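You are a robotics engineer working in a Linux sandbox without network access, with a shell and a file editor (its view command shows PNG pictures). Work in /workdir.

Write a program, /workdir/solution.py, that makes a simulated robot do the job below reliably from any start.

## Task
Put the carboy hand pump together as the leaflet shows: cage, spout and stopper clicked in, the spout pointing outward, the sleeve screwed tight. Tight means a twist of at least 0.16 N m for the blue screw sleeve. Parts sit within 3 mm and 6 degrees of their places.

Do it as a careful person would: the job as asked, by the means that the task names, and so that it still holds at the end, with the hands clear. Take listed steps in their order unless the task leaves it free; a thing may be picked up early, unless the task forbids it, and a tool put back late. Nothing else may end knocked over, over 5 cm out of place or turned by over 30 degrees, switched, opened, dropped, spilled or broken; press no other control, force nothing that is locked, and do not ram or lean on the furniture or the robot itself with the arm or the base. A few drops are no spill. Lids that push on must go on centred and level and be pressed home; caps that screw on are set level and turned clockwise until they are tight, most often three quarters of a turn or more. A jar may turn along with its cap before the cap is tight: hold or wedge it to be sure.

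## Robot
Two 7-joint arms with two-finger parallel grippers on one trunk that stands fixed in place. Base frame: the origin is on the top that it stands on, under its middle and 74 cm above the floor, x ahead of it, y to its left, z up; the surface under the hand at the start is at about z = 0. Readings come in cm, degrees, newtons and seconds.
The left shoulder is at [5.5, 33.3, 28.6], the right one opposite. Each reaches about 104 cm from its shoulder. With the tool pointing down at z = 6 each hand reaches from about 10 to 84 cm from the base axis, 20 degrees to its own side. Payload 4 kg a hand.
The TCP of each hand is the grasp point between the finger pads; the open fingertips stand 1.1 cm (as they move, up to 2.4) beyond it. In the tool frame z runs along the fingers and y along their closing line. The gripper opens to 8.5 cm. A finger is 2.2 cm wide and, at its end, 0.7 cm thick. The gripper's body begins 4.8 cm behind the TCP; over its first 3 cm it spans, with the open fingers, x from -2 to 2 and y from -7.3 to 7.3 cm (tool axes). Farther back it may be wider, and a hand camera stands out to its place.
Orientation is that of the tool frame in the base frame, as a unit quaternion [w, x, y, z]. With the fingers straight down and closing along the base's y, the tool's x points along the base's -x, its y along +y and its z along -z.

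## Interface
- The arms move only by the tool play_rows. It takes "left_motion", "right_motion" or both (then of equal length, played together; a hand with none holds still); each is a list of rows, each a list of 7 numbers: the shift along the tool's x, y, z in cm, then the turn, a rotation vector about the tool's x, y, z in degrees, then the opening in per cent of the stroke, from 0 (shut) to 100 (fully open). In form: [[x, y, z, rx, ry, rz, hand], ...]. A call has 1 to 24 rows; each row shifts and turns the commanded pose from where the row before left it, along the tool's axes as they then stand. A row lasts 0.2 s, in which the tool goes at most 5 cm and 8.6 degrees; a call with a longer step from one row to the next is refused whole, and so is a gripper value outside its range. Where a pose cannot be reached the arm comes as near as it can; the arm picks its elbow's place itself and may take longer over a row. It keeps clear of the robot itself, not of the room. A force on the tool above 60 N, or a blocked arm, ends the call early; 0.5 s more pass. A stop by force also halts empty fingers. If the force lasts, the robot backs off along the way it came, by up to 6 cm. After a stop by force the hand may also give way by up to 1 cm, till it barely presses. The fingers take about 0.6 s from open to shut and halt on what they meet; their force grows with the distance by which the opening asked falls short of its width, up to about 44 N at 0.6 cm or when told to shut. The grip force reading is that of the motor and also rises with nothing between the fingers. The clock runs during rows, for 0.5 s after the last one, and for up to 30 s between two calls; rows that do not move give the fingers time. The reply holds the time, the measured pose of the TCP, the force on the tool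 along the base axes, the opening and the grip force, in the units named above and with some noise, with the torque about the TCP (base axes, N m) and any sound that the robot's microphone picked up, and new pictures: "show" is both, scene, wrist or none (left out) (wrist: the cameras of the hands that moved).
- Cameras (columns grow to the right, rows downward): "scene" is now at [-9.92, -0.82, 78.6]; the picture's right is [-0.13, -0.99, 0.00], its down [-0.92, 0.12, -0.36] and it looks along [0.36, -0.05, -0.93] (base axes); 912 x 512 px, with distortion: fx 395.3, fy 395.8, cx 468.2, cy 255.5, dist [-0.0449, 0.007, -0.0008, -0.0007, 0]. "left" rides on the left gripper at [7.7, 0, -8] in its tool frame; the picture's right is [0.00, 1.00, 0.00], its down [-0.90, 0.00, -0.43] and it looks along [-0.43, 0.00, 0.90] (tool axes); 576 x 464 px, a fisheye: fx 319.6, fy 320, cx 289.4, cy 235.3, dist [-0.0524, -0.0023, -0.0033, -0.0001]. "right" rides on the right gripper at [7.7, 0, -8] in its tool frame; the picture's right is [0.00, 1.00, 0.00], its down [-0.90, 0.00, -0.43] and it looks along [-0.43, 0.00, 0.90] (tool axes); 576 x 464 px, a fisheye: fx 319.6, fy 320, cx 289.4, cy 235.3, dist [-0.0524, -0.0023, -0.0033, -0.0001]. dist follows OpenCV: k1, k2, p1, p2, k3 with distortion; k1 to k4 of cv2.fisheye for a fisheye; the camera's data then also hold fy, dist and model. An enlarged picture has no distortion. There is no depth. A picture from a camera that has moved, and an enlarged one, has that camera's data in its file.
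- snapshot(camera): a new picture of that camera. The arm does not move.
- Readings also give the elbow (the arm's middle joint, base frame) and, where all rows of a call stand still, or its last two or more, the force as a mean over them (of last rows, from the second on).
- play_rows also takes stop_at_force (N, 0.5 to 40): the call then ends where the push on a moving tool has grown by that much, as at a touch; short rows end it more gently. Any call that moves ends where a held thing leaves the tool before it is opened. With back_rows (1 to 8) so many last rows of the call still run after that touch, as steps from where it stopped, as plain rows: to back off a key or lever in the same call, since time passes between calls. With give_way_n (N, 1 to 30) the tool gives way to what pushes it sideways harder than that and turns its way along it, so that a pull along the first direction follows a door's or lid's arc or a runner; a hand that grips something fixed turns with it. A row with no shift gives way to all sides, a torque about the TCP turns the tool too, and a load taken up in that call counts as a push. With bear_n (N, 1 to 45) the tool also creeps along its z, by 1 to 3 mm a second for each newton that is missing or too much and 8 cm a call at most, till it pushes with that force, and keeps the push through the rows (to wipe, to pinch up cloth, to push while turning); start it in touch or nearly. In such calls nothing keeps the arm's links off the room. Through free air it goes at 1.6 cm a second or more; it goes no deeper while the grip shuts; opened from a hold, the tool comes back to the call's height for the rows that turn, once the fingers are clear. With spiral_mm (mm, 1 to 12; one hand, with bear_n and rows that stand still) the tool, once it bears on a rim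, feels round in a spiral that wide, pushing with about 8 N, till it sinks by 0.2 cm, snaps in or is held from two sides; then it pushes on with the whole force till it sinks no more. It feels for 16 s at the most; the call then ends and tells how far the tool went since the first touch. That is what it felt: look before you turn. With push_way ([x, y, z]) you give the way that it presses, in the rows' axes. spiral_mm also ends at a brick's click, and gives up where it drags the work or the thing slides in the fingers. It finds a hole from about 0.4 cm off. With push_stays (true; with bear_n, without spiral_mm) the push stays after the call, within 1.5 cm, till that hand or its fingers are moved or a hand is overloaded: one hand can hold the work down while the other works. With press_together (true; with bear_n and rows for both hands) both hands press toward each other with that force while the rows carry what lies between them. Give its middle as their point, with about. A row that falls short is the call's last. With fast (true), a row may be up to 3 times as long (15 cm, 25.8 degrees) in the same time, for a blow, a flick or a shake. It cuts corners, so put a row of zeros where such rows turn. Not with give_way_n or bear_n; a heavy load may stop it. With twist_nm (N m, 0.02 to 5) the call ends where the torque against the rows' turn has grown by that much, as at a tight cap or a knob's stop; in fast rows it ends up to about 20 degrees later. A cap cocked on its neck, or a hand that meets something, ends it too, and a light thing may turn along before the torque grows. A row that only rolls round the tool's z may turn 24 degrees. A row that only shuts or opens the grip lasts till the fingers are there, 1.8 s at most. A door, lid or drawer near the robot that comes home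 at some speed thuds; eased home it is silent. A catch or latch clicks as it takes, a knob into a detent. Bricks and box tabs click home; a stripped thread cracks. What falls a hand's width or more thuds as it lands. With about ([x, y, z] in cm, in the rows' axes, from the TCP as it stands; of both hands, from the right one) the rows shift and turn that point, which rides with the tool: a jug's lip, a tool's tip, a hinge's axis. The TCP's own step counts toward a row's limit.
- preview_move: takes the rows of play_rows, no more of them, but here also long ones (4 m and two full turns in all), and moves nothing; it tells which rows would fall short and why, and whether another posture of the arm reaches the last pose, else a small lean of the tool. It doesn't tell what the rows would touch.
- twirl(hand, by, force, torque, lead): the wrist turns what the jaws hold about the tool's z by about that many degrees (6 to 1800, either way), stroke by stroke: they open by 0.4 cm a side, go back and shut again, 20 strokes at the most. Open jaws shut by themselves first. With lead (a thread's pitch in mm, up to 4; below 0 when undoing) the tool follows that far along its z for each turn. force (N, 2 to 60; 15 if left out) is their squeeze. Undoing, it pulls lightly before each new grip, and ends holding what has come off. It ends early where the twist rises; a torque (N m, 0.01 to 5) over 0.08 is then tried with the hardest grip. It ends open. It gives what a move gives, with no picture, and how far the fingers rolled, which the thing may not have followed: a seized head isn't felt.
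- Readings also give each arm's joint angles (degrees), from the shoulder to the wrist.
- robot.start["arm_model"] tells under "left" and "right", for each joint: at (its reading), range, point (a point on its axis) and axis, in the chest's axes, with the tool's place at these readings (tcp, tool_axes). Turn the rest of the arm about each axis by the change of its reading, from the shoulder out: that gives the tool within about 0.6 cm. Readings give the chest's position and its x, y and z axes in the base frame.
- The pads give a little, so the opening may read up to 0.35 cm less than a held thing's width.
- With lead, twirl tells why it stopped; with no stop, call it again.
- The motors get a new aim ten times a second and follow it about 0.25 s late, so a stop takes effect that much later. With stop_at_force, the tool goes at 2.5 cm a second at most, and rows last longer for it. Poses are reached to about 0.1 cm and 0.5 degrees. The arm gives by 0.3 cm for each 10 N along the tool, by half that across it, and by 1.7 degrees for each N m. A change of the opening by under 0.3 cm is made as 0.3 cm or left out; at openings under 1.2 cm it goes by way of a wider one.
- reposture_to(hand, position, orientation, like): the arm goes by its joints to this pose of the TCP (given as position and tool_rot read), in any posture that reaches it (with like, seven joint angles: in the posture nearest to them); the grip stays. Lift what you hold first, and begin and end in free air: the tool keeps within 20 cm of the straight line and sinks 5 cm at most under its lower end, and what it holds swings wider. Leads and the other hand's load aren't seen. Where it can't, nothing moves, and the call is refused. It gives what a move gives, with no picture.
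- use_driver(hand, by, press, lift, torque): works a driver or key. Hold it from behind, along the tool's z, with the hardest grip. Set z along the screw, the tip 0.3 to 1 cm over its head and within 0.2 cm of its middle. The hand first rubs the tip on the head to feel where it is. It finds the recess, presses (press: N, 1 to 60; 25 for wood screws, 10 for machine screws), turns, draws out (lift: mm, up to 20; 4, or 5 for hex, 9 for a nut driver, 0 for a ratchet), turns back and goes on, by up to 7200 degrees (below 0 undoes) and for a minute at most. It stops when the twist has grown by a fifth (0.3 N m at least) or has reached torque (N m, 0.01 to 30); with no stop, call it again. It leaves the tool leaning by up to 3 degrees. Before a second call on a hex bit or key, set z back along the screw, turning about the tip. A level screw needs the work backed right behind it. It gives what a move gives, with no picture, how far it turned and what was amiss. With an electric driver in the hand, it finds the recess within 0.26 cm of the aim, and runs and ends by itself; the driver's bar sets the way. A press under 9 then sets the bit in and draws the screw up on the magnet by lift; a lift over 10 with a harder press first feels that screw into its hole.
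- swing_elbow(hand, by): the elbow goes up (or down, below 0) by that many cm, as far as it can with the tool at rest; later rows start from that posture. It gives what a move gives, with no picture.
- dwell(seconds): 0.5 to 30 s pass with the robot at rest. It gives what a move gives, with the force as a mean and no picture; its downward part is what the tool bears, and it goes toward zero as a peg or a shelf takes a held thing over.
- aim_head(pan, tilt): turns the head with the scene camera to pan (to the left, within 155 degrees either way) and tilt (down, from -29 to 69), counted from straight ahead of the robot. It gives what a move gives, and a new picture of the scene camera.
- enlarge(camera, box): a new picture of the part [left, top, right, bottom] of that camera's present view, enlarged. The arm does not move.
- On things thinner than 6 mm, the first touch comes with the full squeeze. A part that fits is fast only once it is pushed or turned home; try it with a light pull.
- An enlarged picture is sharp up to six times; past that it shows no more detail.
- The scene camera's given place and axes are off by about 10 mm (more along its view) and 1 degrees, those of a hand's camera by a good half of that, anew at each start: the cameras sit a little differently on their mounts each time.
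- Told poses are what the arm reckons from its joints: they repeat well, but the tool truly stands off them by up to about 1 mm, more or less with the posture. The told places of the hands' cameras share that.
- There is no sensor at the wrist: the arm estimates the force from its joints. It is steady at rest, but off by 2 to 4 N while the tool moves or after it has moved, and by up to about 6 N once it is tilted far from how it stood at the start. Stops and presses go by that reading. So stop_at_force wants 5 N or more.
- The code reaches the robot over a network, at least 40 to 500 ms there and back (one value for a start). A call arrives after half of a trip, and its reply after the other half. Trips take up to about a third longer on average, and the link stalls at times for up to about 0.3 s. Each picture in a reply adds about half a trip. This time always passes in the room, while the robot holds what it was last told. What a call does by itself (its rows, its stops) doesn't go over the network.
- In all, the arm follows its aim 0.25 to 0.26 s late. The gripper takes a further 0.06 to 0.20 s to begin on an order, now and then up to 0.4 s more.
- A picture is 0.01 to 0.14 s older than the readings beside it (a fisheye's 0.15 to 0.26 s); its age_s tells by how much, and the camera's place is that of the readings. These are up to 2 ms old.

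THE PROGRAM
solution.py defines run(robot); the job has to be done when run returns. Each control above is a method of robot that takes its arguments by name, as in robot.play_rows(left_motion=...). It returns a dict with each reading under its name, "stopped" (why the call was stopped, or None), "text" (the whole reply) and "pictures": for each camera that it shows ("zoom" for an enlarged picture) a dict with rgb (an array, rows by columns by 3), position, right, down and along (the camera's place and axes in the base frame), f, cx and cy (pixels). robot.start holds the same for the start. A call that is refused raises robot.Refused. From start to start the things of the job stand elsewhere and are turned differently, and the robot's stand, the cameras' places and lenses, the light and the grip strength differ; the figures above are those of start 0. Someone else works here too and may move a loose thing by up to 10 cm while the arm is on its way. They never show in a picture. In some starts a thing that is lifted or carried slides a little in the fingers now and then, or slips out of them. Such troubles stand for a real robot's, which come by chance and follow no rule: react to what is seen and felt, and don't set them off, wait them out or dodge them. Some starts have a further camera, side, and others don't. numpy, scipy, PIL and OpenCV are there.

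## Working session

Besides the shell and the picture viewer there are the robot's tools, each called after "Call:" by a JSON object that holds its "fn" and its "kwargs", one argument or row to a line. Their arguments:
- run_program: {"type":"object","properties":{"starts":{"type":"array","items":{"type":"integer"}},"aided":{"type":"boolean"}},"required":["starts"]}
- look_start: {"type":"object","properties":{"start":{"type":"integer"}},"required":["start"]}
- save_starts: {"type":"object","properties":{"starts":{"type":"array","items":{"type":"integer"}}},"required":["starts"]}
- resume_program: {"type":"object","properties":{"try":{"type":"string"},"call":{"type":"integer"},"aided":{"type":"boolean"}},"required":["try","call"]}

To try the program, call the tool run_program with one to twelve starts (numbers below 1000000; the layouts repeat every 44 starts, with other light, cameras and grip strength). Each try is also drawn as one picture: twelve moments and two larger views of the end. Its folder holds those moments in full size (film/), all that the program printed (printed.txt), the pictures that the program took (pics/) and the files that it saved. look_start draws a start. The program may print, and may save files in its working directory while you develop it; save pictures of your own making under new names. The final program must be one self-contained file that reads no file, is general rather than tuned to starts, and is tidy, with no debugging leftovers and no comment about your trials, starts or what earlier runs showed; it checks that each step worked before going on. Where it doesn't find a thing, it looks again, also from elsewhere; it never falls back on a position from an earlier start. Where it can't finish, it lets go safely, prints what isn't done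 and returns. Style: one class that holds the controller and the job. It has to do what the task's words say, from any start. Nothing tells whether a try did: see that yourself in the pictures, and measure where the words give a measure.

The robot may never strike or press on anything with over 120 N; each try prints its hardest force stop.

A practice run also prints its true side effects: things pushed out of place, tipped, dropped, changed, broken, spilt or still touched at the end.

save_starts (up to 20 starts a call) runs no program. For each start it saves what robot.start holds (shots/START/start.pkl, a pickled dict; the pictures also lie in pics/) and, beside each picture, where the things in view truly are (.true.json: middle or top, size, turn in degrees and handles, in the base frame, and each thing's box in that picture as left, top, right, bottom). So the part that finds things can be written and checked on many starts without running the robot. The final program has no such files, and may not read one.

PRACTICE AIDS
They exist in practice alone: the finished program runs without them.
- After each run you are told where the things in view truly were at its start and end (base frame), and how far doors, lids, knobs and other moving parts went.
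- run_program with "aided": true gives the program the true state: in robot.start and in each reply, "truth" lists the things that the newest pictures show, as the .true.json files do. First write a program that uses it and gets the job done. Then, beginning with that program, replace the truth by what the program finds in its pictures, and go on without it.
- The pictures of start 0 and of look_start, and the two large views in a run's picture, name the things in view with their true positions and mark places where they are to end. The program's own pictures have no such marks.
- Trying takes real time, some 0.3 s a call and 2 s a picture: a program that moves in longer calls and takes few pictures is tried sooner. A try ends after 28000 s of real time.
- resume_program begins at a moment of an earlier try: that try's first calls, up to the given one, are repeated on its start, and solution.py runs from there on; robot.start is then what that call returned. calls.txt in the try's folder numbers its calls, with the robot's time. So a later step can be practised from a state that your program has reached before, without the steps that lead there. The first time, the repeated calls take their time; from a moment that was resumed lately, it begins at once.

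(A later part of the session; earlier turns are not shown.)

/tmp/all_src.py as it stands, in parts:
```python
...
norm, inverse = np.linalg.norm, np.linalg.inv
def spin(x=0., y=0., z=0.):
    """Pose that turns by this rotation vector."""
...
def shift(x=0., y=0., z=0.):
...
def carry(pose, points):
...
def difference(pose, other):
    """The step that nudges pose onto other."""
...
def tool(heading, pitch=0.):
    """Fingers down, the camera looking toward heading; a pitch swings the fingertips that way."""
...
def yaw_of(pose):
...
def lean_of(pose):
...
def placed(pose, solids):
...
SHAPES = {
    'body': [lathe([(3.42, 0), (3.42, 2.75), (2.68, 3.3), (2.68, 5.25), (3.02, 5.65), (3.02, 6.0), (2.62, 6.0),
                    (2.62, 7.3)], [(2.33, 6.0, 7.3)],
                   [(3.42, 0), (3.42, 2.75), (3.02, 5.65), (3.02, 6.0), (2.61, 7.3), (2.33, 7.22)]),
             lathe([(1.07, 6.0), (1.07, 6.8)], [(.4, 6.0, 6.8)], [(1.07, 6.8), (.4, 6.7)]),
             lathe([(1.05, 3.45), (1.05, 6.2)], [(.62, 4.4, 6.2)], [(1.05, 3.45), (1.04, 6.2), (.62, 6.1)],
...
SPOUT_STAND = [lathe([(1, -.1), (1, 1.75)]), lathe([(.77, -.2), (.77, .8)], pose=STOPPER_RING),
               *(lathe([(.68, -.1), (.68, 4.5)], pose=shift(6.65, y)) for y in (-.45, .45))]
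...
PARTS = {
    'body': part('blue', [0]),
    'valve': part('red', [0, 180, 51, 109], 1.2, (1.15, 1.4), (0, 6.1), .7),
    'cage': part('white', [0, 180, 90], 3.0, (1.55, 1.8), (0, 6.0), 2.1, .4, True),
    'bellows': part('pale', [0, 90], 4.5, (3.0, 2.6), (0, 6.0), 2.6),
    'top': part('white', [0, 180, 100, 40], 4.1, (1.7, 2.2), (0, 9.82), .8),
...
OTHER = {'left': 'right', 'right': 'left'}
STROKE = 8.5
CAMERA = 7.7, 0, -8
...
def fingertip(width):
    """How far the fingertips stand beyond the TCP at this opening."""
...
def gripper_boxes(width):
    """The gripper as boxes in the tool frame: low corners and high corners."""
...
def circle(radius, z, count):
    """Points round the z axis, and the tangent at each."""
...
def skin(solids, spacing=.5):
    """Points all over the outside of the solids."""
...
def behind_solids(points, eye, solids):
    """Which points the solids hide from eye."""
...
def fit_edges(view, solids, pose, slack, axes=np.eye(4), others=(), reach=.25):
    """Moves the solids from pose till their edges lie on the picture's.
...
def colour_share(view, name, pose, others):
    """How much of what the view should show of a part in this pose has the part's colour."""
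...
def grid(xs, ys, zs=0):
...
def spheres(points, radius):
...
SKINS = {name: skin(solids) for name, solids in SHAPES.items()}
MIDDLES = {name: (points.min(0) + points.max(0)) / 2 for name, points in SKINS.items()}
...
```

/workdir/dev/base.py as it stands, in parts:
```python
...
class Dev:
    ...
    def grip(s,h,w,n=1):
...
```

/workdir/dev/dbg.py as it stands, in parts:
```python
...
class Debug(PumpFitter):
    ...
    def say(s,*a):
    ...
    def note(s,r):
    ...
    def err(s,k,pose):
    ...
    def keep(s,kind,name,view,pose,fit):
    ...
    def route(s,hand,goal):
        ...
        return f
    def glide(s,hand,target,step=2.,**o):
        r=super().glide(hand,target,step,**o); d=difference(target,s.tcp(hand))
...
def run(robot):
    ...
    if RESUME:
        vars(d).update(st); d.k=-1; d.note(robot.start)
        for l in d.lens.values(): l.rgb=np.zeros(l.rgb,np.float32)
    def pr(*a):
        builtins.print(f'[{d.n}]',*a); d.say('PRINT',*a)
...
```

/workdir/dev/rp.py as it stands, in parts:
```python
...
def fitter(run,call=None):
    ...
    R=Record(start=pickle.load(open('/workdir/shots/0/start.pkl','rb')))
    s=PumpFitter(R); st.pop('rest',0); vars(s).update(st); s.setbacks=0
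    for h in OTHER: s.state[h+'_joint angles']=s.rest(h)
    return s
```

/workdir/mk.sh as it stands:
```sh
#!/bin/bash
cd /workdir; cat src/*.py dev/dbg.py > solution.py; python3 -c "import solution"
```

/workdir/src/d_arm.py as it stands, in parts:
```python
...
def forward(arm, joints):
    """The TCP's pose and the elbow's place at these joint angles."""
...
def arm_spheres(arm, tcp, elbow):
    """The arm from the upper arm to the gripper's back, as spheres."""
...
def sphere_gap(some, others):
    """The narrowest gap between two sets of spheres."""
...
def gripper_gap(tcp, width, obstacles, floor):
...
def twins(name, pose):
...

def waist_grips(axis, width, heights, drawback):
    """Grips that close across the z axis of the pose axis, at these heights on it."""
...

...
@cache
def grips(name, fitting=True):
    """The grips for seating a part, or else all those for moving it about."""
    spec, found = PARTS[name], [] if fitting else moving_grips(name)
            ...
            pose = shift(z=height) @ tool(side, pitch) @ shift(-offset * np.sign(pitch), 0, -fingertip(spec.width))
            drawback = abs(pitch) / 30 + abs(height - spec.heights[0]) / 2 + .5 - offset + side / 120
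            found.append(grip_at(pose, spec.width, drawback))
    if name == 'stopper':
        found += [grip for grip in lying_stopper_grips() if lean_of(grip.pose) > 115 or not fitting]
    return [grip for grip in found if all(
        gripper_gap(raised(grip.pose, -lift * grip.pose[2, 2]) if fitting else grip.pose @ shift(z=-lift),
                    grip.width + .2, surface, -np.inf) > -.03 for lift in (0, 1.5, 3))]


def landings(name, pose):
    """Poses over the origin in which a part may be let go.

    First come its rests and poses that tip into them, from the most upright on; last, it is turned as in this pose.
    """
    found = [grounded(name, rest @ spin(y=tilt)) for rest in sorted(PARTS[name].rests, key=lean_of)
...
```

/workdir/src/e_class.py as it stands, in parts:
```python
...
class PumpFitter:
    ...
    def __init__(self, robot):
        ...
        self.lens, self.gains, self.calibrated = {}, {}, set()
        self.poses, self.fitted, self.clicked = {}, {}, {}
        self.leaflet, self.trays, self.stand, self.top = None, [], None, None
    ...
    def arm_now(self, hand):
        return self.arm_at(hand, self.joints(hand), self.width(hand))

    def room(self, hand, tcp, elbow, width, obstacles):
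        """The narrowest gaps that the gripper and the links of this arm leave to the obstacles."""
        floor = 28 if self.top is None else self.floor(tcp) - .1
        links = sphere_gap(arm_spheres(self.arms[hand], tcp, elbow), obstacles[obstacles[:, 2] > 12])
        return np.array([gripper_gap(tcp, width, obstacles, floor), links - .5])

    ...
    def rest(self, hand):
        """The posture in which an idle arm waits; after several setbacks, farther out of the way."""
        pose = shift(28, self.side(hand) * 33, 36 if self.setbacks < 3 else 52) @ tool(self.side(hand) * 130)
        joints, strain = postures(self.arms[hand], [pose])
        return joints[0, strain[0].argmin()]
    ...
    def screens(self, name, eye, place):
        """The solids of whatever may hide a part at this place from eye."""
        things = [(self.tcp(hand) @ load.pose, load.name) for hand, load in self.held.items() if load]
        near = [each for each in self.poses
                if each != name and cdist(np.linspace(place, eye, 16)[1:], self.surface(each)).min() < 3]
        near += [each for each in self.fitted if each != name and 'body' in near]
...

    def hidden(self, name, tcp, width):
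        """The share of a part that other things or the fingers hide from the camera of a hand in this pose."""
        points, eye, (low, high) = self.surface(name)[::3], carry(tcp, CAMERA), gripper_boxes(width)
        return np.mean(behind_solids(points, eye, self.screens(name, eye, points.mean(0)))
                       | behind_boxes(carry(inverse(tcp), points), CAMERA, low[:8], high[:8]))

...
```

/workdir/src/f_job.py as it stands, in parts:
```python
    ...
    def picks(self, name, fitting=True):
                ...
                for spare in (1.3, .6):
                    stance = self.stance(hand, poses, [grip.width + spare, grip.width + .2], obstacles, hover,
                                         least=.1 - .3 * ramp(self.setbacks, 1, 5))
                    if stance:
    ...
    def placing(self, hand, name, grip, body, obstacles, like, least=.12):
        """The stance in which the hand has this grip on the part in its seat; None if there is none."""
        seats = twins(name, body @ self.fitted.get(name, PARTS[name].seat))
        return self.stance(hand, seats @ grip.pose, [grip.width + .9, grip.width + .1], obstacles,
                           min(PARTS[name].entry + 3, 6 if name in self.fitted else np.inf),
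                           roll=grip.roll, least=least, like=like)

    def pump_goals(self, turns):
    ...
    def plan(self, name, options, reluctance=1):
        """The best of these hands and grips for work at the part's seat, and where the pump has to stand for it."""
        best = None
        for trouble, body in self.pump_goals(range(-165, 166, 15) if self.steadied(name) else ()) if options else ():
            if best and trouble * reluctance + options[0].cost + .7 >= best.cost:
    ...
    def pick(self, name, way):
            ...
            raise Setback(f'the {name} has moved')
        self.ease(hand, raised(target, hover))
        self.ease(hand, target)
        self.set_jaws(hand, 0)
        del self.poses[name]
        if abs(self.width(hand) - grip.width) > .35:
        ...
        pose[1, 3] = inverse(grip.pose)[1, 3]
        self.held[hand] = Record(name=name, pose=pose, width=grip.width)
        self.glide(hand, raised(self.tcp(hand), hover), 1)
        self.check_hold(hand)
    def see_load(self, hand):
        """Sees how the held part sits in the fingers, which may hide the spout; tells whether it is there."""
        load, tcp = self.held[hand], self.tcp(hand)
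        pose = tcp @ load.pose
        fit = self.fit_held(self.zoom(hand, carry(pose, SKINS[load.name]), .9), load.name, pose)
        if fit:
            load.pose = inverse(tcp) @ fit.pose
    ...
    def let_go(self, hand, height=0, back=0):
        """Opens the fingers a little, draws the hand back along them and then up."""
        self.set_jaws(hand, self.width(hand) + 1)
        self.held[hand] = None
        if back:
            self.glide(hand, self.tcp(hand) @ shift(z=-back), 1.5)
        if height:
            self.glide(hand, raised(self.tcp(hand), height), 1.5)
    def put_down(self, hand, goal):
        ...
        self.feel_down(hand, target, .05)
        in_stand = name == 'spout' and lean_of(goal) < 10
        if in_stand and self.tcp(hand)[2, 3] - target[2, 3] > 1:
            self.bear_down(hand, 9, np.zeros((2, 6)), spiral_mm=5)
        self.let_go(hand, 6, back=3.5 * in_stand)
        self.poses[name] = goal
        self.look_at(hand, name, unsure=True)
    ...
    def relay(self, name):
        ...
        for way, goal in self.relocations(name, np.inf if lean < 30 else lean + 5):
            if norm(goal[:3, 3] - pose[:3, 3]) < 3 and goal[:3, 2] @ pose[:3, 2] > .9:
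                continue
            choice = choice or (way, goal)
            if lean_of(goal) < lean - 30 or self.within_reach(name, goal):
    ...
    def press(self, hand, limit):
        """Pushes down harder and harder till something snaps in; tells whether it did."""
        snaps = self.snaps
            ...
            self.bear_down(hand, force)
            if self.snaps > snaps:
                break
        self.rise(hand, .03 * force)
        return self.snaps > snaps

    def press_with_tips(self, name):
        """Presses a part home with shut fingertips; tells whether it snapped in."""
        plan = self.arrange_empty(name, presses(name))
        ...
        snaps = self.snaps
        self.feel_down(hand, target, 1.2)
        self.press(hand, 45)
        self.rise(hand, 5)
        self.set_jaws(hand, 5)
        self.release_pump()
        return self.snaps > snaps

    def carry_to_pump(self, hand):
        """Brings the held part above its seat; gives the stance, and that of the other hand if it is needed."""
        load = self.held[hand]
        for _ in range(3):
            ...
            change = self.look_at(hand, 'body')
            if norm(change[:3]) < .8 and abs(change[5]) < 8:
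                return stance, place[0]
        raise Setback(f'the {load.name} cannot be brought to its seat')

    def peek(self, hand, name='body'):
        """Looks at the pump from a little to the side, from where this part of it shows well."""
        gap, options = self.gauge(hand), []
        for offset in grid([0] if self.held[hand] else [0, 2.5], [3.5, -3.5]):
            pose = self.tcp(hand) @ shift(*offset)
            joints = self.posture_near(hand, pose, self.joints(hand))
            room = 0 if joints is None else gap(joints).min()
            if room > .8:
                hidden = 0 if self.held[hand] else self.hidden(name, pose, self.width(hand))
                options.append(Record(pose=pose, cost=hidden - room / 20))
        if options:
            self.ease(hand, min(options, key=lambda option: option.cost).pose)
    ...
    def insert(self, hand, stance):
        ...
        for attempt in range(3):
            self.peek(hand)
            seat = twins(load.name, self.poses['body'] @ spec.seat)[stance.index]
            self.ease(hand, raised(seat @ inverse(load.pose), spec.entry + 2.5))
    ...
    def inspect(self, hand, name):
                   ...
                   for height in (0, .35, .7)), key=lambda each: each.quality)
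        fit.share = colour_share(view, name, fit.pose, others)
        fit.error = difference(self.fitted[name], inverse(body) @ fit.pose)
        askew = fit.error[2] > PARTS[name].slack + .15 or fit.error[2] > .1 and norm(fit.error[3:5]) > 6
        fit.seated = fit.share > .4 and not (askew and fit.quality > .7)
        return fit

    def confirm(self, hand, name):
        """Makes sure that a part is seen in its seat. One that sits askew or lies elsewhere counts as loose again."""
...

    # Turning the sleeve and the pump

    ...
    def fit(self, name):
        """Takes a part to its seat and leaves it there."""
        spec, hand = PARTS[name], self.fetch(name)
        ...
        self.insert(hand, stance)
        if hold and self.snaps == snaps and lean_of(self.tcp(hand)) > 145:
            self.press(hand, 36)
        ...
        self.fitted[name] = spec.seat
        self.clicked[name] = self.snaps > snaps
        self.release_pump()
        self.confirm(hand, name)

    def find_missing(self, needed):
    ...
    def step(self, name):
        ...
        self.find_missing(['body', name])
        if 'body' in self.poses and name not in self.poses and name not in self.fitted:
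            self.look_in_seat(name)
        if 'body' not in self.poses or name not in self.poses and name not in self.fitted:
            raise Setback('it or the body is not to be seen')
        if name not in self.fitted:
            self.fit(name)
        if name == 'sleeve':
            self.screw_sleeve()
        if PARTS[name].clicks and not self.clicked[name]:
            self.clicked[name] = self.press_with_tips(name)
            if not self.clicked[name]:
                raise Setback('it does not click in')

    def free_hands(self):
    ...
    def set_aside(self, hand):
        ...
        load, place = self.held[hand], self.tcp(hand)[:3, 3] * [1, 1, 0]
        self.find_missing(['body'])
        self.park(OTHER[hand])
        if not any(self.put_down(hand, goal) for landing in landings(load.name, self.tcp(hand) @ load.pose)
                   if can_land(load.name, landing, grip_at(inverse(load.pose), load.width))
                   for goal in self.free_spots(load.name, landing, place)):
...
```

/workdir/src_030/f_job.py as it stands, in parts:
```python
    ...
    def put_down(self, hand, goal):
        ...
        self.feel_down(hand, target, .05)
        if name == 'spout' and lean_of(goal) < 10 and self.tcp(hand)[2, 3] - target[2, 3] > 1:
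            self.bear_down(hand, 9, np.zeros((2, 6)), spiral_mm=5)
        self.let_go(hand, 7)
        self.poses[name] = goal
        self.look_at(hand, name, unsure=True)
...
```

```bash
cd /workdir && cp -r src src_032 && cat sub.py && cat > e1.py <<'EOF'
from sub import sub
# spout from the side
sub('src/d_arm.py', '''    if name == 'stopper':
        found += [grip for grip in lying_stopper_grips() if lean_of(grip.pose) > 115 or not fitting]
    return [grip for grip in found if all(
        gripper_gap(raised(grip.pose, -lift * grip.pose[2, 2]) if fitting else grip.pose @ shift(z=-lift),
                    grip.width + .2, surface, -np.inf) > -.03 for lift in (0, 1.5, 3))]
''', '''    if name == 'stopper':
        found += [grip for grip in lying_stopper_grips() if lean_of(grip.pose) > 115 or not fitting]
    if name == 'spout':
        found += stem_grips()

    def clear(grip, lift):
        upward = fitting and not sideways(name, grip.pose)
        pose = raised(grip.pose, -lift * grip.pose[2, 2]) if upward else grip.pose @ shift(z=-lift)
        return gripper_gap(pose, grip.width + .2, surface, -np.inf) > -.03

    return [grip for grip in found if all(clear(grip, lift) for lift in (0, 1.5, 3))]
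''')
sub('src/d_arm.py', '''def waist_grips(axis''', '''def stem_grips():
    """Grips on the spout's stem from the side, one finger under the arch; the spout cannot droop in them."""
    return [grip_at(shift(z=height) @ tool(heading + 180 * (pitch < 0), pitch) @ shift(z=.9 - fingertip(1.2)), 1.2,
                    (abs(pitch) - 40) / 30 + abs(abs(heading) - 90) / 60 + abs(height - 4.2))
            for heading, pitch, height in product((60, -60, 90, -90), (40, -40, 55, -55), (4.2, 4.7))]


def sideways(name, pose):
    """Whether a tool in this pose, in the part's frame, can come and go only along its fingers."""
    return name == 'spout' and abs(pose[1, 2]) > .3


def waist_grips(axis''')
sub('src/d_arm.py', '''.5 - offset + side / 120
            found.append(grip_at(pose, spec.width, drawback))''', '''.5 - offset + side / 120
            found.append(grip_at(pose, spec.width, drawback + 3 * (name == 'spout')))''')
sub('src/f_job.py', '''obstacles, hover,
                                         least=.1 - .3''', '''obstacles, hover,
                                         sideways(name, grip.pose), least=.1 - .3''')
sub('src/f_job.py', '''        seats = twins(name, body @ self.fitted.get(name, PARTS[name].seat))
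        return self.stance(hand, seats @ grip.pose, [grip.width + .9, grip.width + .1], obstacles,
                           min(PARTS[name].entry + 3, 6 if name in self.fitted else np.inf),
                           roll=grip.roll, least=least, like=like)
''', '''        poses = twins(name, body @ self.fitted.get(name, PARTS[name].seat)) @ grip.pose
        widths, hover = (grip.width + .9, grip.width + .1), PARTS[name].entry + 3
        if sideways(name, grip.pose) and not self.stance(hand, poses, widths, obstacles, 4, along=True, least=least):
            return None
        return self.stance(hand, poses, widths, obstacles, min(hover, 6) if name in self.fitted else hover,
                           roll=grip.roll, least=least, like=like)
''')
sub('src/f_job.py', '''        self.ease(hand, raised(target, hover))
        self.ease(hand, target)
        self.set_jaws(hand, 0)
        del self.poses''', '''        self.ease(hand, target @ inverse(stance.pose) @ stance.hover)
        self.ease(hand, target)
        self.set_jaws(hand, 0)
        del self.poses''')
sub('src/f_job.py', '''        """Sees how the held part sits in the fingers, which may hide the spout; tells whether it is there."""
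        load, tcp = self.held[hand], self.tcp(hand)
        pose = tcp @ load.pose
        fit = self.fit_held(self.zoom(hand, carry(pose, SKINS[load.name]), .9), load.name, pose)
''', '''        """Sees how the held part sits in the fingers, unless it is the spout edge on; tells whether it is there."""
        load, tcp = self.held[hand], self.tcp(hand)
        pose, edge_on = tcp @ load.pose, load.name == 'spout' and not sideways(load.name, inverse(load.pose))
        fit = None if edge_on else self.fit_held(self.zoom(hand, carry(pose, SKINS[load.name]), .9), load.name, pose)
''')
sub('src/f_job.py', '''        """Opens the fingers a little, draws the hand back along them and then up."""
        self.set_jaws(hand, self.width(hand) + 1)
        self.held[hand] = None
        if back:''', '''        """Opens the fingers a little, draws the hand back along them and then up."""
        self.set_jaws(hand, self.width(hand) + 1)
        load, self.held[hand] = self.held[hand], None
        if load and sideways(load.name, inverse(load.pose)):
            back, height = 4, height - 2
        if back:''')
sub('src/f_job.py', '''        in_stand = name == 'spout' and lean_of(goal) < 10
        if in_stand and self.tcp(hand)[2, 3] - target[2, 3] > 1:
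            self.bear_down(hand, 9, np.zeros((2, 6)), spiral_mm=5)
        self.let_go(hand, 6, back=3.5 * in_stand)
''', '''        if name == 'spout' and lean_of(goal) < 10 and self.tcp(hand)[2, 3] - target[2, 3] > 1:
            self.bear_down(hand, 9, np.zeros((2, 6)), spiral_mm=5)
        self.let_go(hand, 6)
''')
sub('src/f_job.py', '''        self.feel_down(hand, target, 1.2)
        self.press(hand, 45)
''', '''        if self.feel_down(hand, target, 1.2):
            self.press(hand, 45)
''')
# seat checks
sub('src/f_job.py', '''        fit.share = colour_share(view, name, fit.pose, others)
        fit.error''', '''        fit.share = colour_share(view, name, fit.pose, others)
        fit.shown = fit.quality > .55 and fit.share > .28
        fit.error''')
sub('src/f_job.py', "fit.seated = fit.share > .4 and not", "fit.seated = fit.shown and not")
s=open('src/f_job.py').read()
a=s.index('    def confirm('); b=s.index('    # Turning the sleeve')
s=s[:a]+'''    def confirm(self, name, hand=None):
        """Makes sure that a part shows in its seat, to this hand or else from close by; if not, it counts as loose."""
        self.fitted.setdefault(name, PARTS[name].seat)
        if hand and self.inspect(hand, name).seated or name in self.clicked:
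            return
        hand = self.face(name)
        fit = hand and self.inspect(hand, name)
        if not (fit and fit.seated):
            del self.fitted[name]
            if fit and fit.shown:
                self.poses[name] = fit.pose
            raise Setback(f'the {name} is not in its seat')

'''+s[b:]
open('src/f_job.py','w').write(s)
sub('src/f_job.py', '''        """Takes a part to its seat and leaves it there."""''', '''        """Takes a part to its seat and leaves it there; gives the hand."""''')
sub('src/f_job.py', '''lean_of(self.tcp(hand)) > 145:''', '''lean_of(self.tcp(hand)) > (135 if name == 'spout' else 145):''')
sub('src/f_job.py', '''        self.clicked[name] = self.snaps > snaps
        self.release_pump()
        self.confirm(hand, name)
''', '''        if self.snaps > snaps:
            self.clicked.add(name)
        self.release_pump()
        return hand
''')
sub('src/f_job.py', '''        if 'body' in self.poses and name not in self.poses and name not in self.fitted:
            self.look_in_seat(name)
        if 'body' not in self.poses or name not in self.poses and name not in self.fitted:
            raise Setback('it or the body is not to be seen')
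        if name not in self.fitted:
            self.fit(name)
        if name == 'sleeve':
            self.screw_sleeve()
        if PARTS[name].clicks and not self.clicked[name]:
            self.clicked[name] = self.press_with_tips(name)
            if not self.clicked[name]:
                raise Setback('it does not click in')
''', '''        if 'body' not in self.poses:
            raise Setback('the body is not to be seen')
        self.confirm(name, self.fit(name) if name in self.poses else None)
        if name == 'sleeve':
            self.screw_sleeve()
        if PARTS[name].clicks and name not in self.clicked:
            self.press_with_tips(name)
''')
sub('src/f_job.py', '''        """Presses a part home with shut fingertips; tells whether it snapped in."""''', '''        """Presses a part home with shut fingertips till it snaps in."""''')
sub('src/f_job.py', '''            self.press(hand, 45)
        self.rise(hand, 5)
        self.set_jaws(hand, 5)
        self.release_pump()
        return self.snaps > snaps
''', '''            self.press(hand, 45)
        if self.snaps > snaps:
            self.clicked.add(name)
        self.rise(hand, 5)
        self.set_jaws(hand, 5)
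        self.release_pump()
        if name not in self.clicked:
            raise Setback(f'the {name} does not click in')
''')
sub('src/f_job.py', '''        """Pushes down harder and harder till something snaps in; tells whether it did."""''', '''        """Pushes down harder and harder till something snaps in."""''')
sub('src/f_job.py', '''        self.rise(hand, .03 * force)
        return self.snaps > snaps
''', '''        self.rise(hand, .03 * force)
''')
sub('src/e_class.py', "self.poses, self.fitted, self.clicked = {}, {}, {}", "self.poses, self.fitted, self.clicked = {}, {}, set()")
# peek
sub('src/f_job.py', '''    def peek(self, hand, name='body'):
        """Looks at the pump from a little to the side, from where this part of it shows well."""
        gap, options = self.gauge(hand), []
        for offset in grid([0] if self.held[hand] else [0, 2.5], [3.5, -3.5]):
            pose = self.tcp(hand) @ shift(*offset)
            joints = self.posture_near(hand, pose, self.joints(hand))
            room = 0 if joints is None else gap(joints).min()
            if room > .8:
                hidden = 0 if self.held[hand] else self.hidden(name, pose, self.width(hand))
                options.append(Record(pose=pose, cost=hidden - room / 20))
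''', '''    def peek(self, hand, name):
        """Looks at the pump from a little to the side, from where this part or else its empty seat shows well."""
        gap, options, spec = self.gauge(hand), [], PARTS[name]
        mouth = None if name in self.fitted else carry(self.poses['body'] @ spec.seat, circle(.8, spec.entry + .1, 12))
        for x, y, _ in grid([0, 2.5, -2.5], [3.5, -3.5, 0]):
            pose = self.tcp(hand) @ shift(x, y)
            joints = self.posture_near(hand, pose, self.joints(hand))
            room = 0 if joints is None else gap(joints).min()
            if room > .8:
                hidden = self.hidden(name, pose, self.width(hand), mouth, self.held[hand])
                options.append(Record(pose=pose, cost=hidden - room / 20 + abs(x) / 20 + .3 * (y == 0)))
''')
sub('src/f_job.py', "self.peek(hand)\n", "self.peek(hand, load.name)\n")
sub('src/e_class.py', '''        things = [(self.tcp(hand) @ load.pose, load.name) for hand, load in self.held.items() if load]
''', '''        things = [(self.tcp(hand) @ load.pose, load.name)
                  for hand, load in self.held.items() if load and load.name != name]
''')
sub('src/e_class.py', '''    def hidden(self, name, tcp, width):
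        """The share of a part that other things or the fingers hide from the camera of a hand in this pose."""
        points, eye, (low, high) = self.surface(name)[::3], carry(tcp, CAMERA), gripper_boxes(width)
        return np.mean(behind_solids(points, eye, self.screens(name, eye, points.mean(0)))
''', '''    def hidden(self, name, tcp, width, points=None, load=None):
        """The share of a part, or of these points, that is hidden from a hand in this pose with this load."""
        points = self.surface(name)[::3] if points is None else points
        eye, (low, high) = carry(tcp, CAMERA), gripper_boxes(width)
        carried = placed(tcp @ load.pose, SHAPES[load.name]) if load else []
        return np.mean(behind_solids(points, eye, self.screens(name, eye, points.mean(0)) + carried)
''')
# room behind the table
sub('src/e_class.py', '''        """The narrowest gaps that the gripper and the links of this arm leave to the obstacles."""
        floor = 28 if self.top is None else self.floor(tcp) - .1
        links = sphere_gap(arm_spheres(self.arms[hand], tcp, elbow), obstacles[obstacles[:, 2] > 12])
''', '''        """The narrowest gaps that the gripper and the links leave to the obstacles and the table's back edge."""
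        floor = 28 if self.top is None else self.floor(tcp) - .1
        links = sphere_gap(arm_spheres(self.arms[hand], tcp, elbow), obstacles[obstacles[:, 2] > 12])
        if self.leaflet is not None:
            back = np.round(self.leaflet[:3, 0])
            links = min(links, max(back @ self.leaflet[:3, 3] + 24, back @ self.arms[hand].shoulder + 8) - back @ elbow)
''')
sub('src/e_class.py', '''        pose = shift(28, self.side(hand) * 33, 36 if self.setbacks < 3 else 52) @ tool(self.side(hand) * 130)
''', '''        place = shift(28, 0, 36) if self.setbacks < 3 else shift(33, 0, 51) @ spin(y=-25)
        pose = shift(y=self.side(hand) * 33) @ place @ tool(self.side(hand) * 130)
''')
EOF
python3 e1.py && cd dev && cat > t32.py <<'EOF'
from rp import *
import time
G=grips('spout'); print(len(G))
for g in G:
    if sideways('spout',g.pose): print(g.pose[:3,3],g.pose[:3,0],g.pose[:3,2],round(g.drawback,2))
for run in sorted(glob.glob('/workdir/runs/03[02]_*')):
    run=os.path.basename(run); n=[l for l in open(f'/workdir/runs/{run}/log.txt') if 'STEP spout' in l]
    if not n: continue
    s=fitter(run,int(n[0][1:].split(']')[0])); t=time.time()
    P=s.picks('spout'); p=s.plan('spout',P)
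    print(run,len(P),sum(sideways('spout',q.grip.pose) for q in P),p and (p.hand,round(p.cost,1),p.option.grip.pose[:3,2],p.option.grip.pose[2,0].round(1),None if p.body is None else difference(s.poses['body'],p.body)[[0,1,5]]),round(time.time()-t,1),flush=True)
s.setbacks=3; print(s.rest('left'),forward(s.arms['left'],s.rest('left'))[1],s.rest('right'))
EOF
python3 t32.py | sed 's/array//g; s/np.float64//g; s/  */ /g'
```

```text
def sub(f,a,b,n=1):
    f='/workdir/'+f; s=open(f).read(); assert s.count(a)>=1,(f,a); assert n==0 or s.count(a)==n,(f,a,s.count(a)); open(f,'w').write(s.replace(a,b))
130
[-0.48 -0.84 5.35] [-0.38 -0.66 -0.64] [ 0.32 0.56 -0.77] 0.5
[-0.48 -0.84 5.35] [0.38 0.66 0.64] [ 0.32 0.56 -0.77] 0.5
[-0.61 -1.06 5.06] [-0.29 -0.5 -0.82] [ 0.41 0.71 -0.57] 1.0
[-0.61 -1.06 5.56] [-0.29 -0.5 -0.82] [ 0.41 0.71 -0.57] 1.5
[-0.61 -1.06 5.06] [0.29 0.5 0.82] [ 0.41 0.71 -0.57] 1.0
[-0.61 -1.06 5.56] [0.29 0.5 0.82] [ 0.41 0.71 -0.57] 1.5
[-0.48 0.84 5.35] [-0.38 0.66 -0.64] [ 0.32 -0.56 -0.77] 0.5
[-0.48 0.84 5.35] [ 0.38 -0.66 0.64] [ 0.32 -0.56 -0.77] 0.5
[-0.61 1.06 5.06] [-0.29 0.5 -0.82] [ 0.41 -0.71 -0.57] 1.0
[-0.61 1.06 5.56] [-0.29 0.5 -0.82] [ 0.41 -0.71 -0.57] 1.5
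[-0.61 1.06 5.06] [ 0.29 -0.5 0.82] [ 0.41 -0.71 -0.57] 1.0
[-0.61 1.06 5.56] [ 0.29 -0.5 0.82] [ 0.41 -0.71 -0.57] 1.5
[-0. -1.23 5.06] [-0. -0.57 -0.82] [ 0. 0.82 -0.57] 0.5
[-0. -1.23 5.56] [-0. -0.57 -0.82] [ 0. 0.82 -0.57] 1.0
[-0. -1.23 5.06] [0. 0.57 0.82] [ 0. 0.82 -0.57] 0.5
[-0. -1.23 5.56] [0. 0.57 0.82] [ 0. 0.82 -0.57] 1.0
[-0. 1.23 5.06] [-0. 0.57 -0.82] [ 0. -0.82 -0.57] 0.5
[-0. 1.23 5.56] [-0. 0.57 -0.82] [ 0. -0.82 -0.57] 1.0
[0. 1.23 5.06] [-0. -0.57 0.82] [-0. -0.82 -0.57] 0.5
[0. 1.23 5.56] [-0. -0.57 0.82] [-0. -0.82 -0.57] 1.0
030_start0 51 2 ('right', (5.7), ([-0.26, 0. , -0.97]), (0.3), None) 8.5
030_start1 56 16 ('right', (6.4), ([-0.26, 0. , -0.97]), (0.3), ([ 0., 0., 165.])) 13.8
030_start10 52 12 ('right', (5.2), ([-0.26, 0. , -0.97]), (0.3), ([ 0., 0., 45.])) 9.3
030_start11 72 17 ('right', (4.4), ([-0.26, 0. , -0.97]), (0.3), None) 4.8
030_start14 56 16 ('right', (7.2), ([-0.26, 0. , -0.97]), (0.3), ([ 4., -0., 60.])) 17.7
030_start18 70 14 ('right', (4.3), ([-0.26, 0. , -0.97]), (0.3), None) 3.9
030_start2 56 16 ('right', (4.7), ([-0.26, 0. , -0.97]), (0.3), None) 6.2
030_start27 74 12 ('right', (5.7), ([-0.26, 0. , -0.97]), (0.3), ([ 0., 0., 105.])) 13.1
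030_start3 48 14 ('right', (5.6), ([-0.26, 0. , -0.97]), (0.3), ([ 0., 0., 45.])) 14.1
030_start4 57 17 ('right', (5.7), ([-0.26, 0. , -0.97]), (0.3), ([ 0., 0., -75.])) 9.5
030_start5 56 16 ('right', (6.8), ([-0.26, 0. , -0.97]), (0.3), ([ 0., -0., -165.])) 17.4
030_start7 72 14 ('right', (8.0), ([ 0.26, -0. , -0.97]), (0.3), ([ 0., 0., -75.])) 18.2
032_start28 32 10 None 43.9
032_start29 74 12 ('right', (5.8), ([-0.26, 0. , -0.97]), (0.3), ([ 0., 0., 135.])) 12.5
032_start30 50 10 ('right', (6.5), ([-0.26, 0. , -0.97]), (0.3), ([ 0., 0., 105.])) 15.7
032_start31 57 17 ('right', (5.3), ([-0.26, 0. , -0.97]), (0.3), ([ 0., 0., 60.])) 9.5
032_start32 68 12 ('right', (5.9), ([-0.26, 0. , -0.97]), (0.3), ([ 0., 0., 165.])) 15.0
032_start33 69 11 ('right', (3.9), ([-0.26, 0. , -0.97]), (0.3), None) 3.4
032_start34 40 10 ('right', (7.8), ([-0.26, 0. , -0.97]), (0.3), ([ 0., 0., 150.])) 15.3
032_start35 54 14 ('right', (5.5), ([-0.26, 0. , -0.97]), (0.3), ([ -0., 0., 105.])) 11.3
032_start36 75 9 ('right', (4.1), ([-0.26, 0. , -0.97]), (0.3), None) 4.3
032_start37 56 16 ('right', (5.4), ([-0.26, 0. , -0.97]), (0.3), ([ 0., 0., 90.])) 11.0
032_start38 57 17 ('right', (6.8), ([-0.26, 0. , -0.97]), (0.3), ([ 4., 0., 15.])) 17.6
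032_start39 72 11 ('right', (3.5), ([ 0., 0., -1.]), (-0.0), None) 1.6
[ 0. -21.48 0. 90.44 0. 86.04 49.99] [-9.42 33.54 67.76] [ -0. -21.49 -0. 90.45 -0. 86.03 50. ]
```

```bash
cd /workdir/dev && cat > t36.py <<'EOF'
from rp import *
s=fitter('032_start28',373)
pump=spheres(carry(inverse(PARTS['spout'].seat),s.surface('body',np.eye(4))),.03); own=spheres(skin(SHAPES['spout'],.25),0); stand=spheres(skin(SPOUT_STAND,.35),.05)
arch=own[own[:,2]>6.2]; collar=own[own[:,2]<2.45]
for heading in (90,105,120,135,150):
  for pitch in (30,40,50,60):
    out=[]
    for h in (3.7,4.2,4.7):
        P=shift(z=h)@tool(heading,pitch)@shift(z=.8-fingertip(1.2))
        out.append('%5.2f %5.2f %5.2f %5.2f'%tuple(min(gripper_gap(P@shift(z=-b),w,o,-9) for b in (0,1.5,3) for w in ws) for o,ws in ((arch,(1.2,2.5)),(collar,(1.2,)),(pump,(1.3,2.1)),(stand,(2.5,)))))
    print(heading,pitch,' | '.join(out))
EOF
python3 t36.py
```

```text
90 30 -0.77  0.10 -1.13  0.79 | -0.77  0.56 -0.85  1.25 | -0.47  1.06 -0.85  1.73
90 40 -0.32  0.05 -1.11  0.67 | -0.36  0.49 -0.79  1.15 | -0.19  0.98 -0.60  1.64
90 50  0.18  0.04 -1.00  0.63 |  0.10  0.45 -0.79  1.10 | -0.05  0.95 -0.59  1.59
90 60  0.73  0.03 -0.75  0.62 |  0.43  0.46 -0.75  1.10 |  0.11  0.95 -0.55  1.59
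105 30 -1.32  0.09 -0.68  0.78 | -1.17  0.56 -0.40  1.25 | -0.76  1.06 -0.40  1.73
105 40 -0.96  0.02 -0.51  0.67 | -0.94  0.48 -0.26  1.15 | -0.65  0.98 -0.17  1.61
105 50 -0.58  0.01 -0.35  0.62 | -0.64  0.44 -0.17  1.10 | -0.50  0.94 -0.16  1.39
105 60 -0.15  0.01 -0.16  0.62 | -0.29  0.45 -0.03  1.10 | -0.27  0.95 -0.02  1.24
120 30 -1.38  0.09 -0.21  0.67 | -1.39  0.56 -0.14  1.08 | -1.21  1.06 -0.15  1.53
120 40 -1.38 -0.00 -0.11  0.32 | -1.40  0.48 -0.14  0.58 | -1.25  0.98 -0.15  0.99
120 50 -1.17 -0.02 -0.06  0.21 | -1.32  0.44 -0.03  0.26 | -1.18  0.94 -0.01  0.51
120 60 -0.73 -0.01  0.12  0.21 | -0.98  0.45  0.14  0.21 | -0.99  0.95  0.15  0.22
135 30 -1.40  0.09  0.15  0.78 | -1.37  0.56  0.16  1.18 | -1.39  1.06  0.14  1.61
135 40 -1.37 -0.00  0.16  0.36 | -1.39  0.48  0.15  0.65 | -1.36  0.98  0.14  1.04
135 50 -1.38 -0.03  0.25 -0.11 | -1.39  0.44  0.26  0.19 | -1.38  0.94  0.27  0.54
135 60 -1.19 -0.03  0.33 -0.53 | -1.39  0.45  0.32 -0.26 | -1.39  0.95  0.31  0.04
150 30 -1.24  0.09  0.51  0.78 | -1.36  0.56  0.52  1.24 | -1.27  1.06  0.53  1.73
150 40 -1.37 -0.00  0.50  0.68 | -1.36  0.48  0.50  1.15 | -1.37  0.98  0.49  1.64
150 50 -1.40 -0.02  0.51  0.41 | -1.38  0.44  0.55  0.79 | -1.40  0.94  0.56  1.18
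150 60 -1.39 -0.01  0.52 -0.36 | -1.39  0.45  0.60  0.07 | -1.39  0.95  0.59  0.50
```

```bash
cd /workdir && cat > e1.py <<'EOF'
from sub import sub
import shutil
shutil.copy('src_032/d_arm.py','src/d_arm.py')
sub('src/d_arm.py', '''@cache
def grips(''', '''def sideways(name, pose):
    """Whether a tool in this pose, in the part's frame, grips the spout from its side, under the arch."""
    return name == 'spout' and abs(pose[1, 2]) > .3


@cache
def grips(''')
sub('src/f_job.py', '''        poses = twins(name, body @ self.fitted.get(name, PARTS[name].seat)) @ grip.pose
        widths, hover = (grip.width + .9, grip.width + .1), PARTS[name].entry + 3
        if sideways(name, grip.pose) and not self.stance(hand, poses, widths, obstacles, 4, along=True, least=least):
            return None
        return self.stance(hand, poses, widths, obstacles, min(hover, 6) if name in self.fitted else hover,
                           roll=grip.roll, least=least, like=like)
''', '''        seats = twins(name, body @ self.fitted.get(name, PARTS[name].seat))
        return self.stance(hand, seats @ grip.pose, [grip.width + .9, grip.width + .1], obstacles,
                           min(PARTS[name].entry + 3, 6 if name in self.fitted else np.inf),
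                           roll=grip.roll, least=least, like=like)
''')
sub('src/f_job.py', '''lean_of(self.tcp(hand)) > (135 if name == 'spout' else 145):''', '''lean_of(self.tcp(hand)) > 145:''')
sub('src/e_class.py', "shift(33, 0, 51) @ spin(y=-25)", "shift(38, 0, 51) @ spin(y=-25)")
sub('src/e_class.py', '''        return self.arm_at(hand, self.joints(hand), self.width(hand))
''', '''        """An arm as it stands and what it holds, as spheres."""
        arm, load = self.arm_at(hand, self.joints(hand), self.width(hand)), self.held[hand]
        return np.r_[arm, spheres(self.surface(load.name, self.tcp(hand) @ load.pose), .5)] if load else arm
''')
sub('src/f_job.py', '''            if norm(goal[:3, 3] - pose[:3, 3]) < 3 and goal[:3, 2] @ pose[:3, 2] > .9:
                continue
''', '''            if any((abs(difference(twin, pose)) < [2, 2, 2, 20, 20, 20]).all() for twin in twins(name, goal)):
                continue
''')
sub('src/f_job.py', '''        load, tcp = self.held[hand], self.tcp(hand)
        pose, edge_on = tcp @ load.pose, load.name == 'spout' and not sideways(load.name, inverse(load.pose))
        fit = None if edge_on else self.fit_held(self.zoom(hand, carry(pose, SKINS[load.name]), .9), load.name, pose)
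        if fit:
            load.pose = inverse(tcp) @ fit.pose
        return (fit is not None or load.name == 'spout') and abs(self.width(hand) - load.width) < .45
''', '''        load, tcp = self.held[hand], self.tcp(hand)
        pose = tcp @ load.pose
        fit = not load.edge_on and self.fit_held(self.zoom(hand, self.surface(load.name, pose), .9), load.name, pose)
        if fit:
            load.pose = inverse(tcp) @ fit.pose
        return (fit or load.name == 'spout') and abs(self.width(hand) - load.width) < .45

    def see_from_side(self, hand):
        """Has the other hand look at the spout, if that is held edge on; tells whether it has sagged in the fingers."""
        load, tcp, other = self.held[hand], self.tcp(hand), OTHER[hand]
        pose, pads = tcp @ load.pose, tcp @ shift(z=1.2)
        middle = shift(*carry(pose, MIDDLES[load.name]))
        views = [middle @ tool(yaw_of(pose) + side * heading, pitch) @ shift(12 - pitch / 5, 0, -10)
                 for side, heading, pitch in product((1, -1), range(50, 131, 20), (15, 30))]
        stance = load.edge_on and self.stance(other, views, [STROKE], np.r_[self.obstacles(), self.arm_now(hand)], 1,
                                              least=1.2)
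        if not stance or self.route(other, stance.joints) is None:
            return False
        self.set_jaws(other, STROKE)
        self.travel(other, stance.joints, stance.pose)
        view = self.zoom(other, self.surface(load.name, pose), 2.5)
        others = self.screens(load.name, view.eye[:3, 3], middle[:3, 3])
        guesses = [raised(pads @ spin(y=turn) @ inverse(pads) @ pose, -slide)
                   for turn, slide in product(range(-21, 22, 7), (0, .6, 1.2, 1.8))]
        fit = max((fit_edges(view, SHAPES[load.name], guess, [1, .1, 1, .5, 10, 2], tcp, others) for guess in guesses),
                  key=lambda each: each.score)
        sagged = fit.quality > .55 and norm(difference(pose, fit.pose)[:3]) > .3
        if sagged:
            load.pose = inverse(tcp) @ fit.pose
        return sagged
''')
sub('src/f_job.py', '''        self.held[hand] = Record(name=name, pose=pose, width=grip.width)
''', '''        edge_on = name == 'spout' and not sideways(name, grip.pose)
        self.held[hand] = Record(name=name, pose=pose, width=grip.width, edge_on=edge_on)
''')
sub('src/f_job.py', '''            if norm(change[:3]) < .8 and abs(change[5]) < 8:
                return stance, place[0]
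''', '''            if norm(change[:3]) < .8 and abs(change[5]) < 8 and not self.see_from_side(hand):
                return stance, place[0]
            self.park(OTHER[hand])
''')
sub('src/f_job.py', '''        self.find_missing(['body'])
        self.park(OTHER[hand])
''', '''        self.find_missing(['body'])
        self.see_from_side(hand)
        self.park(OTHER[hand])
''')
sub('dev/dbg.py', '''    def glide(s,''', '''    def see_from_side(s,hand):
        l=s.held[hand]; T=s.tcp(hand); before=T@l.pose; fits=[]; real=fit_edges
        def spy(*a,**k): fits.append(real(*a,**k)); return fits[-1]
        globals()['fit_edges']=spy
        try: r=super().see_from_side(hand)
        finally: globals()['fit_edges']=real
        if fits:
            f=max(fits,key=lambda f:f.score); s.say(f'SIDE#{s.k}',r,difference(np.eye(4),inverse(before)@f.pose),f'q {f.quality:.2f}',s.err('spout',f.pose),'prior',s.err('spout',before))
            if hasattr(f,'view'): s.keep('side','spout',f.view,f.pose,f); s.log[-1]['prior']=before
        elif l.edge_on: s.say('SIDE none')
        return r
    def glide(s,''')
sub('dev/rp.py', "s.setbacks=0\n", "s.setbacks=0\n    if isinstance(s.clicked,dict): s.clicked={k for k,v in s.clicked.items() if v}\n")
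sub('dev/dbg.py', "d.k=-1; d.note(robot.start)\n", "d.k=-1; d.note(robot.start)\n        if isinstance(d.clicked,dict): d.clicked={k for k,v in d.clicked.items() if v}\n")
EOF
python3 e1.py && cd dev && cat > t32.py <<'EOF'
from rp import *
import time
s=fitter('032_start28',373); t=time.time()
P=s.picks('spout',False); print(len(P),sum(sideways('spout',q.grip.pose) for q in P),time.time()-t)
for way,goal in s.relocations('spout'):
    print(way.hand,way.grip.pose[:3,2],goal[:3,3],round(yaw_of(goal)),round(lean_of(goal)),round(time.time()-t),flush=True)
    if lean_of(goal)<1: print('   ',s.within_reach('spout',goal),round(time.time()-t))
    else: break
EOF
python3 t32.py | sed 's/array//g; s/np.float64//g; s/  */ /g'
```

```text
22 0 8.753321170806885
right [ 0.71 0. -0.71] [76.48 -3.16 0.5 ] 90 0 10
 False 46
right [ 0.71 0. -0.71] [76.48 -3.16 0.5 ] -30 0 46
 False 137
right [ 0.71 0. -0.71] [76.48 -3.16 0.5 ] 0 0 137
 True 139
right [ 0.71 0. -0.71] [76.48 -3.16 0.5 ] 30 0 139
 True 140
right [ 0.71 0. -0.71] [76.48 -3.16 0.5 ] 60 0 140
 True 141
right [ 0.71 0. -0.71] [76.48 -3.16 0.5 ] 90 0 141
 False 173
right [ 0.71 0. -0.71] [76.48 -3.16 0.5 ] -30 0 173
 False 259
right [ 0.71 0. -0.71] [76.48 -3.16 0.5 ] 0 0 259
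 True 261
right [ 0.71 0. -0.71] [76.48 -3.16 0.5 ] 30 0 261
 True 262
right [ 0.71 0. -0.71] [76.48 -3.16 0.5 ] 60 0 262
 True 263
```

```bash
cd /workdir && cat dev/x_drop.py && cat > e1.py <<'EOF'
from sub import sub
sub('src/f_job.py', '''        best = None
        for trouble, body in self.pump_goals(''', '''        best, pump = None, spheres(self.surface('body', np.eye(4)), .03)
        seats = twins(name, self.fitted.get(name, PARTS[name].seat))
        options = [option for option in options
                   if any(gripper_gap(pose, option.grip.width + .9, pump, -1) > .1 for pose in seats @ option.grip.pose)]
        for trouble, body in self.pump_goals(''')
EOF
python3 e1.py && cat > dev/x_sag.py <<'EOF'
class Trial(Debug):
    def pick(s,name,way):
        super().pick(name,way); l=s.held[way.hand]
        if l.edge_on and abs(lean_of(way.grip.pose))>160 and not getattr(s,'faked',0):
            s.faked=1; r=np.random.default_rng(s.n); turn,slide=r.uniform(-14,14),r.choice([0,r.uniform(0,1)])
            P=shift(z=1.2); l.pose=shift(z=-slide)@P@spin(y=turn)@inverse(P)@l.pose; s.say('FAKE',round(turn,1),round(slide,2))
EOF
python3 mk.py -x dev/x_sag.py && python3 -m pyflakes solution.py 2>&1 | head
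```

```text
LIMIT=7500; TRIES=7
class Trial(Debug):
    def carry_to_pump(s,hand):
        if not hasattr(s,'drops'):
            s.rng=np.random.default_rng(int(abs(s.poses['body'][:2,3]).sum()*1000)); s.drops={'spout',*s.rng.choice(['cage','sleeve','stopper','top','valve'],2,replace=False)}
        name=s.held[hand].name
        if name in s.drops:
            s.drops.remove(name); way=(s.poses['body']-s.tcp(hand))[:3,3]*[1,1,0]*s.rng.uniform(.2,.75)
            s.rise(hand,5); s.glide(hand,shift(*way)@s.tcp(hand),stop_at_force=10)
            s.set_jaws(hand,s.width(hand)+1); s.set_jaws(hand,0); s.say('DROPPED',name,s.tcp(hand)[:3,3])
            raise Setback('test drop')
        return super().carry_to_pump(hand)
python3.13: No module named pyflakes
```

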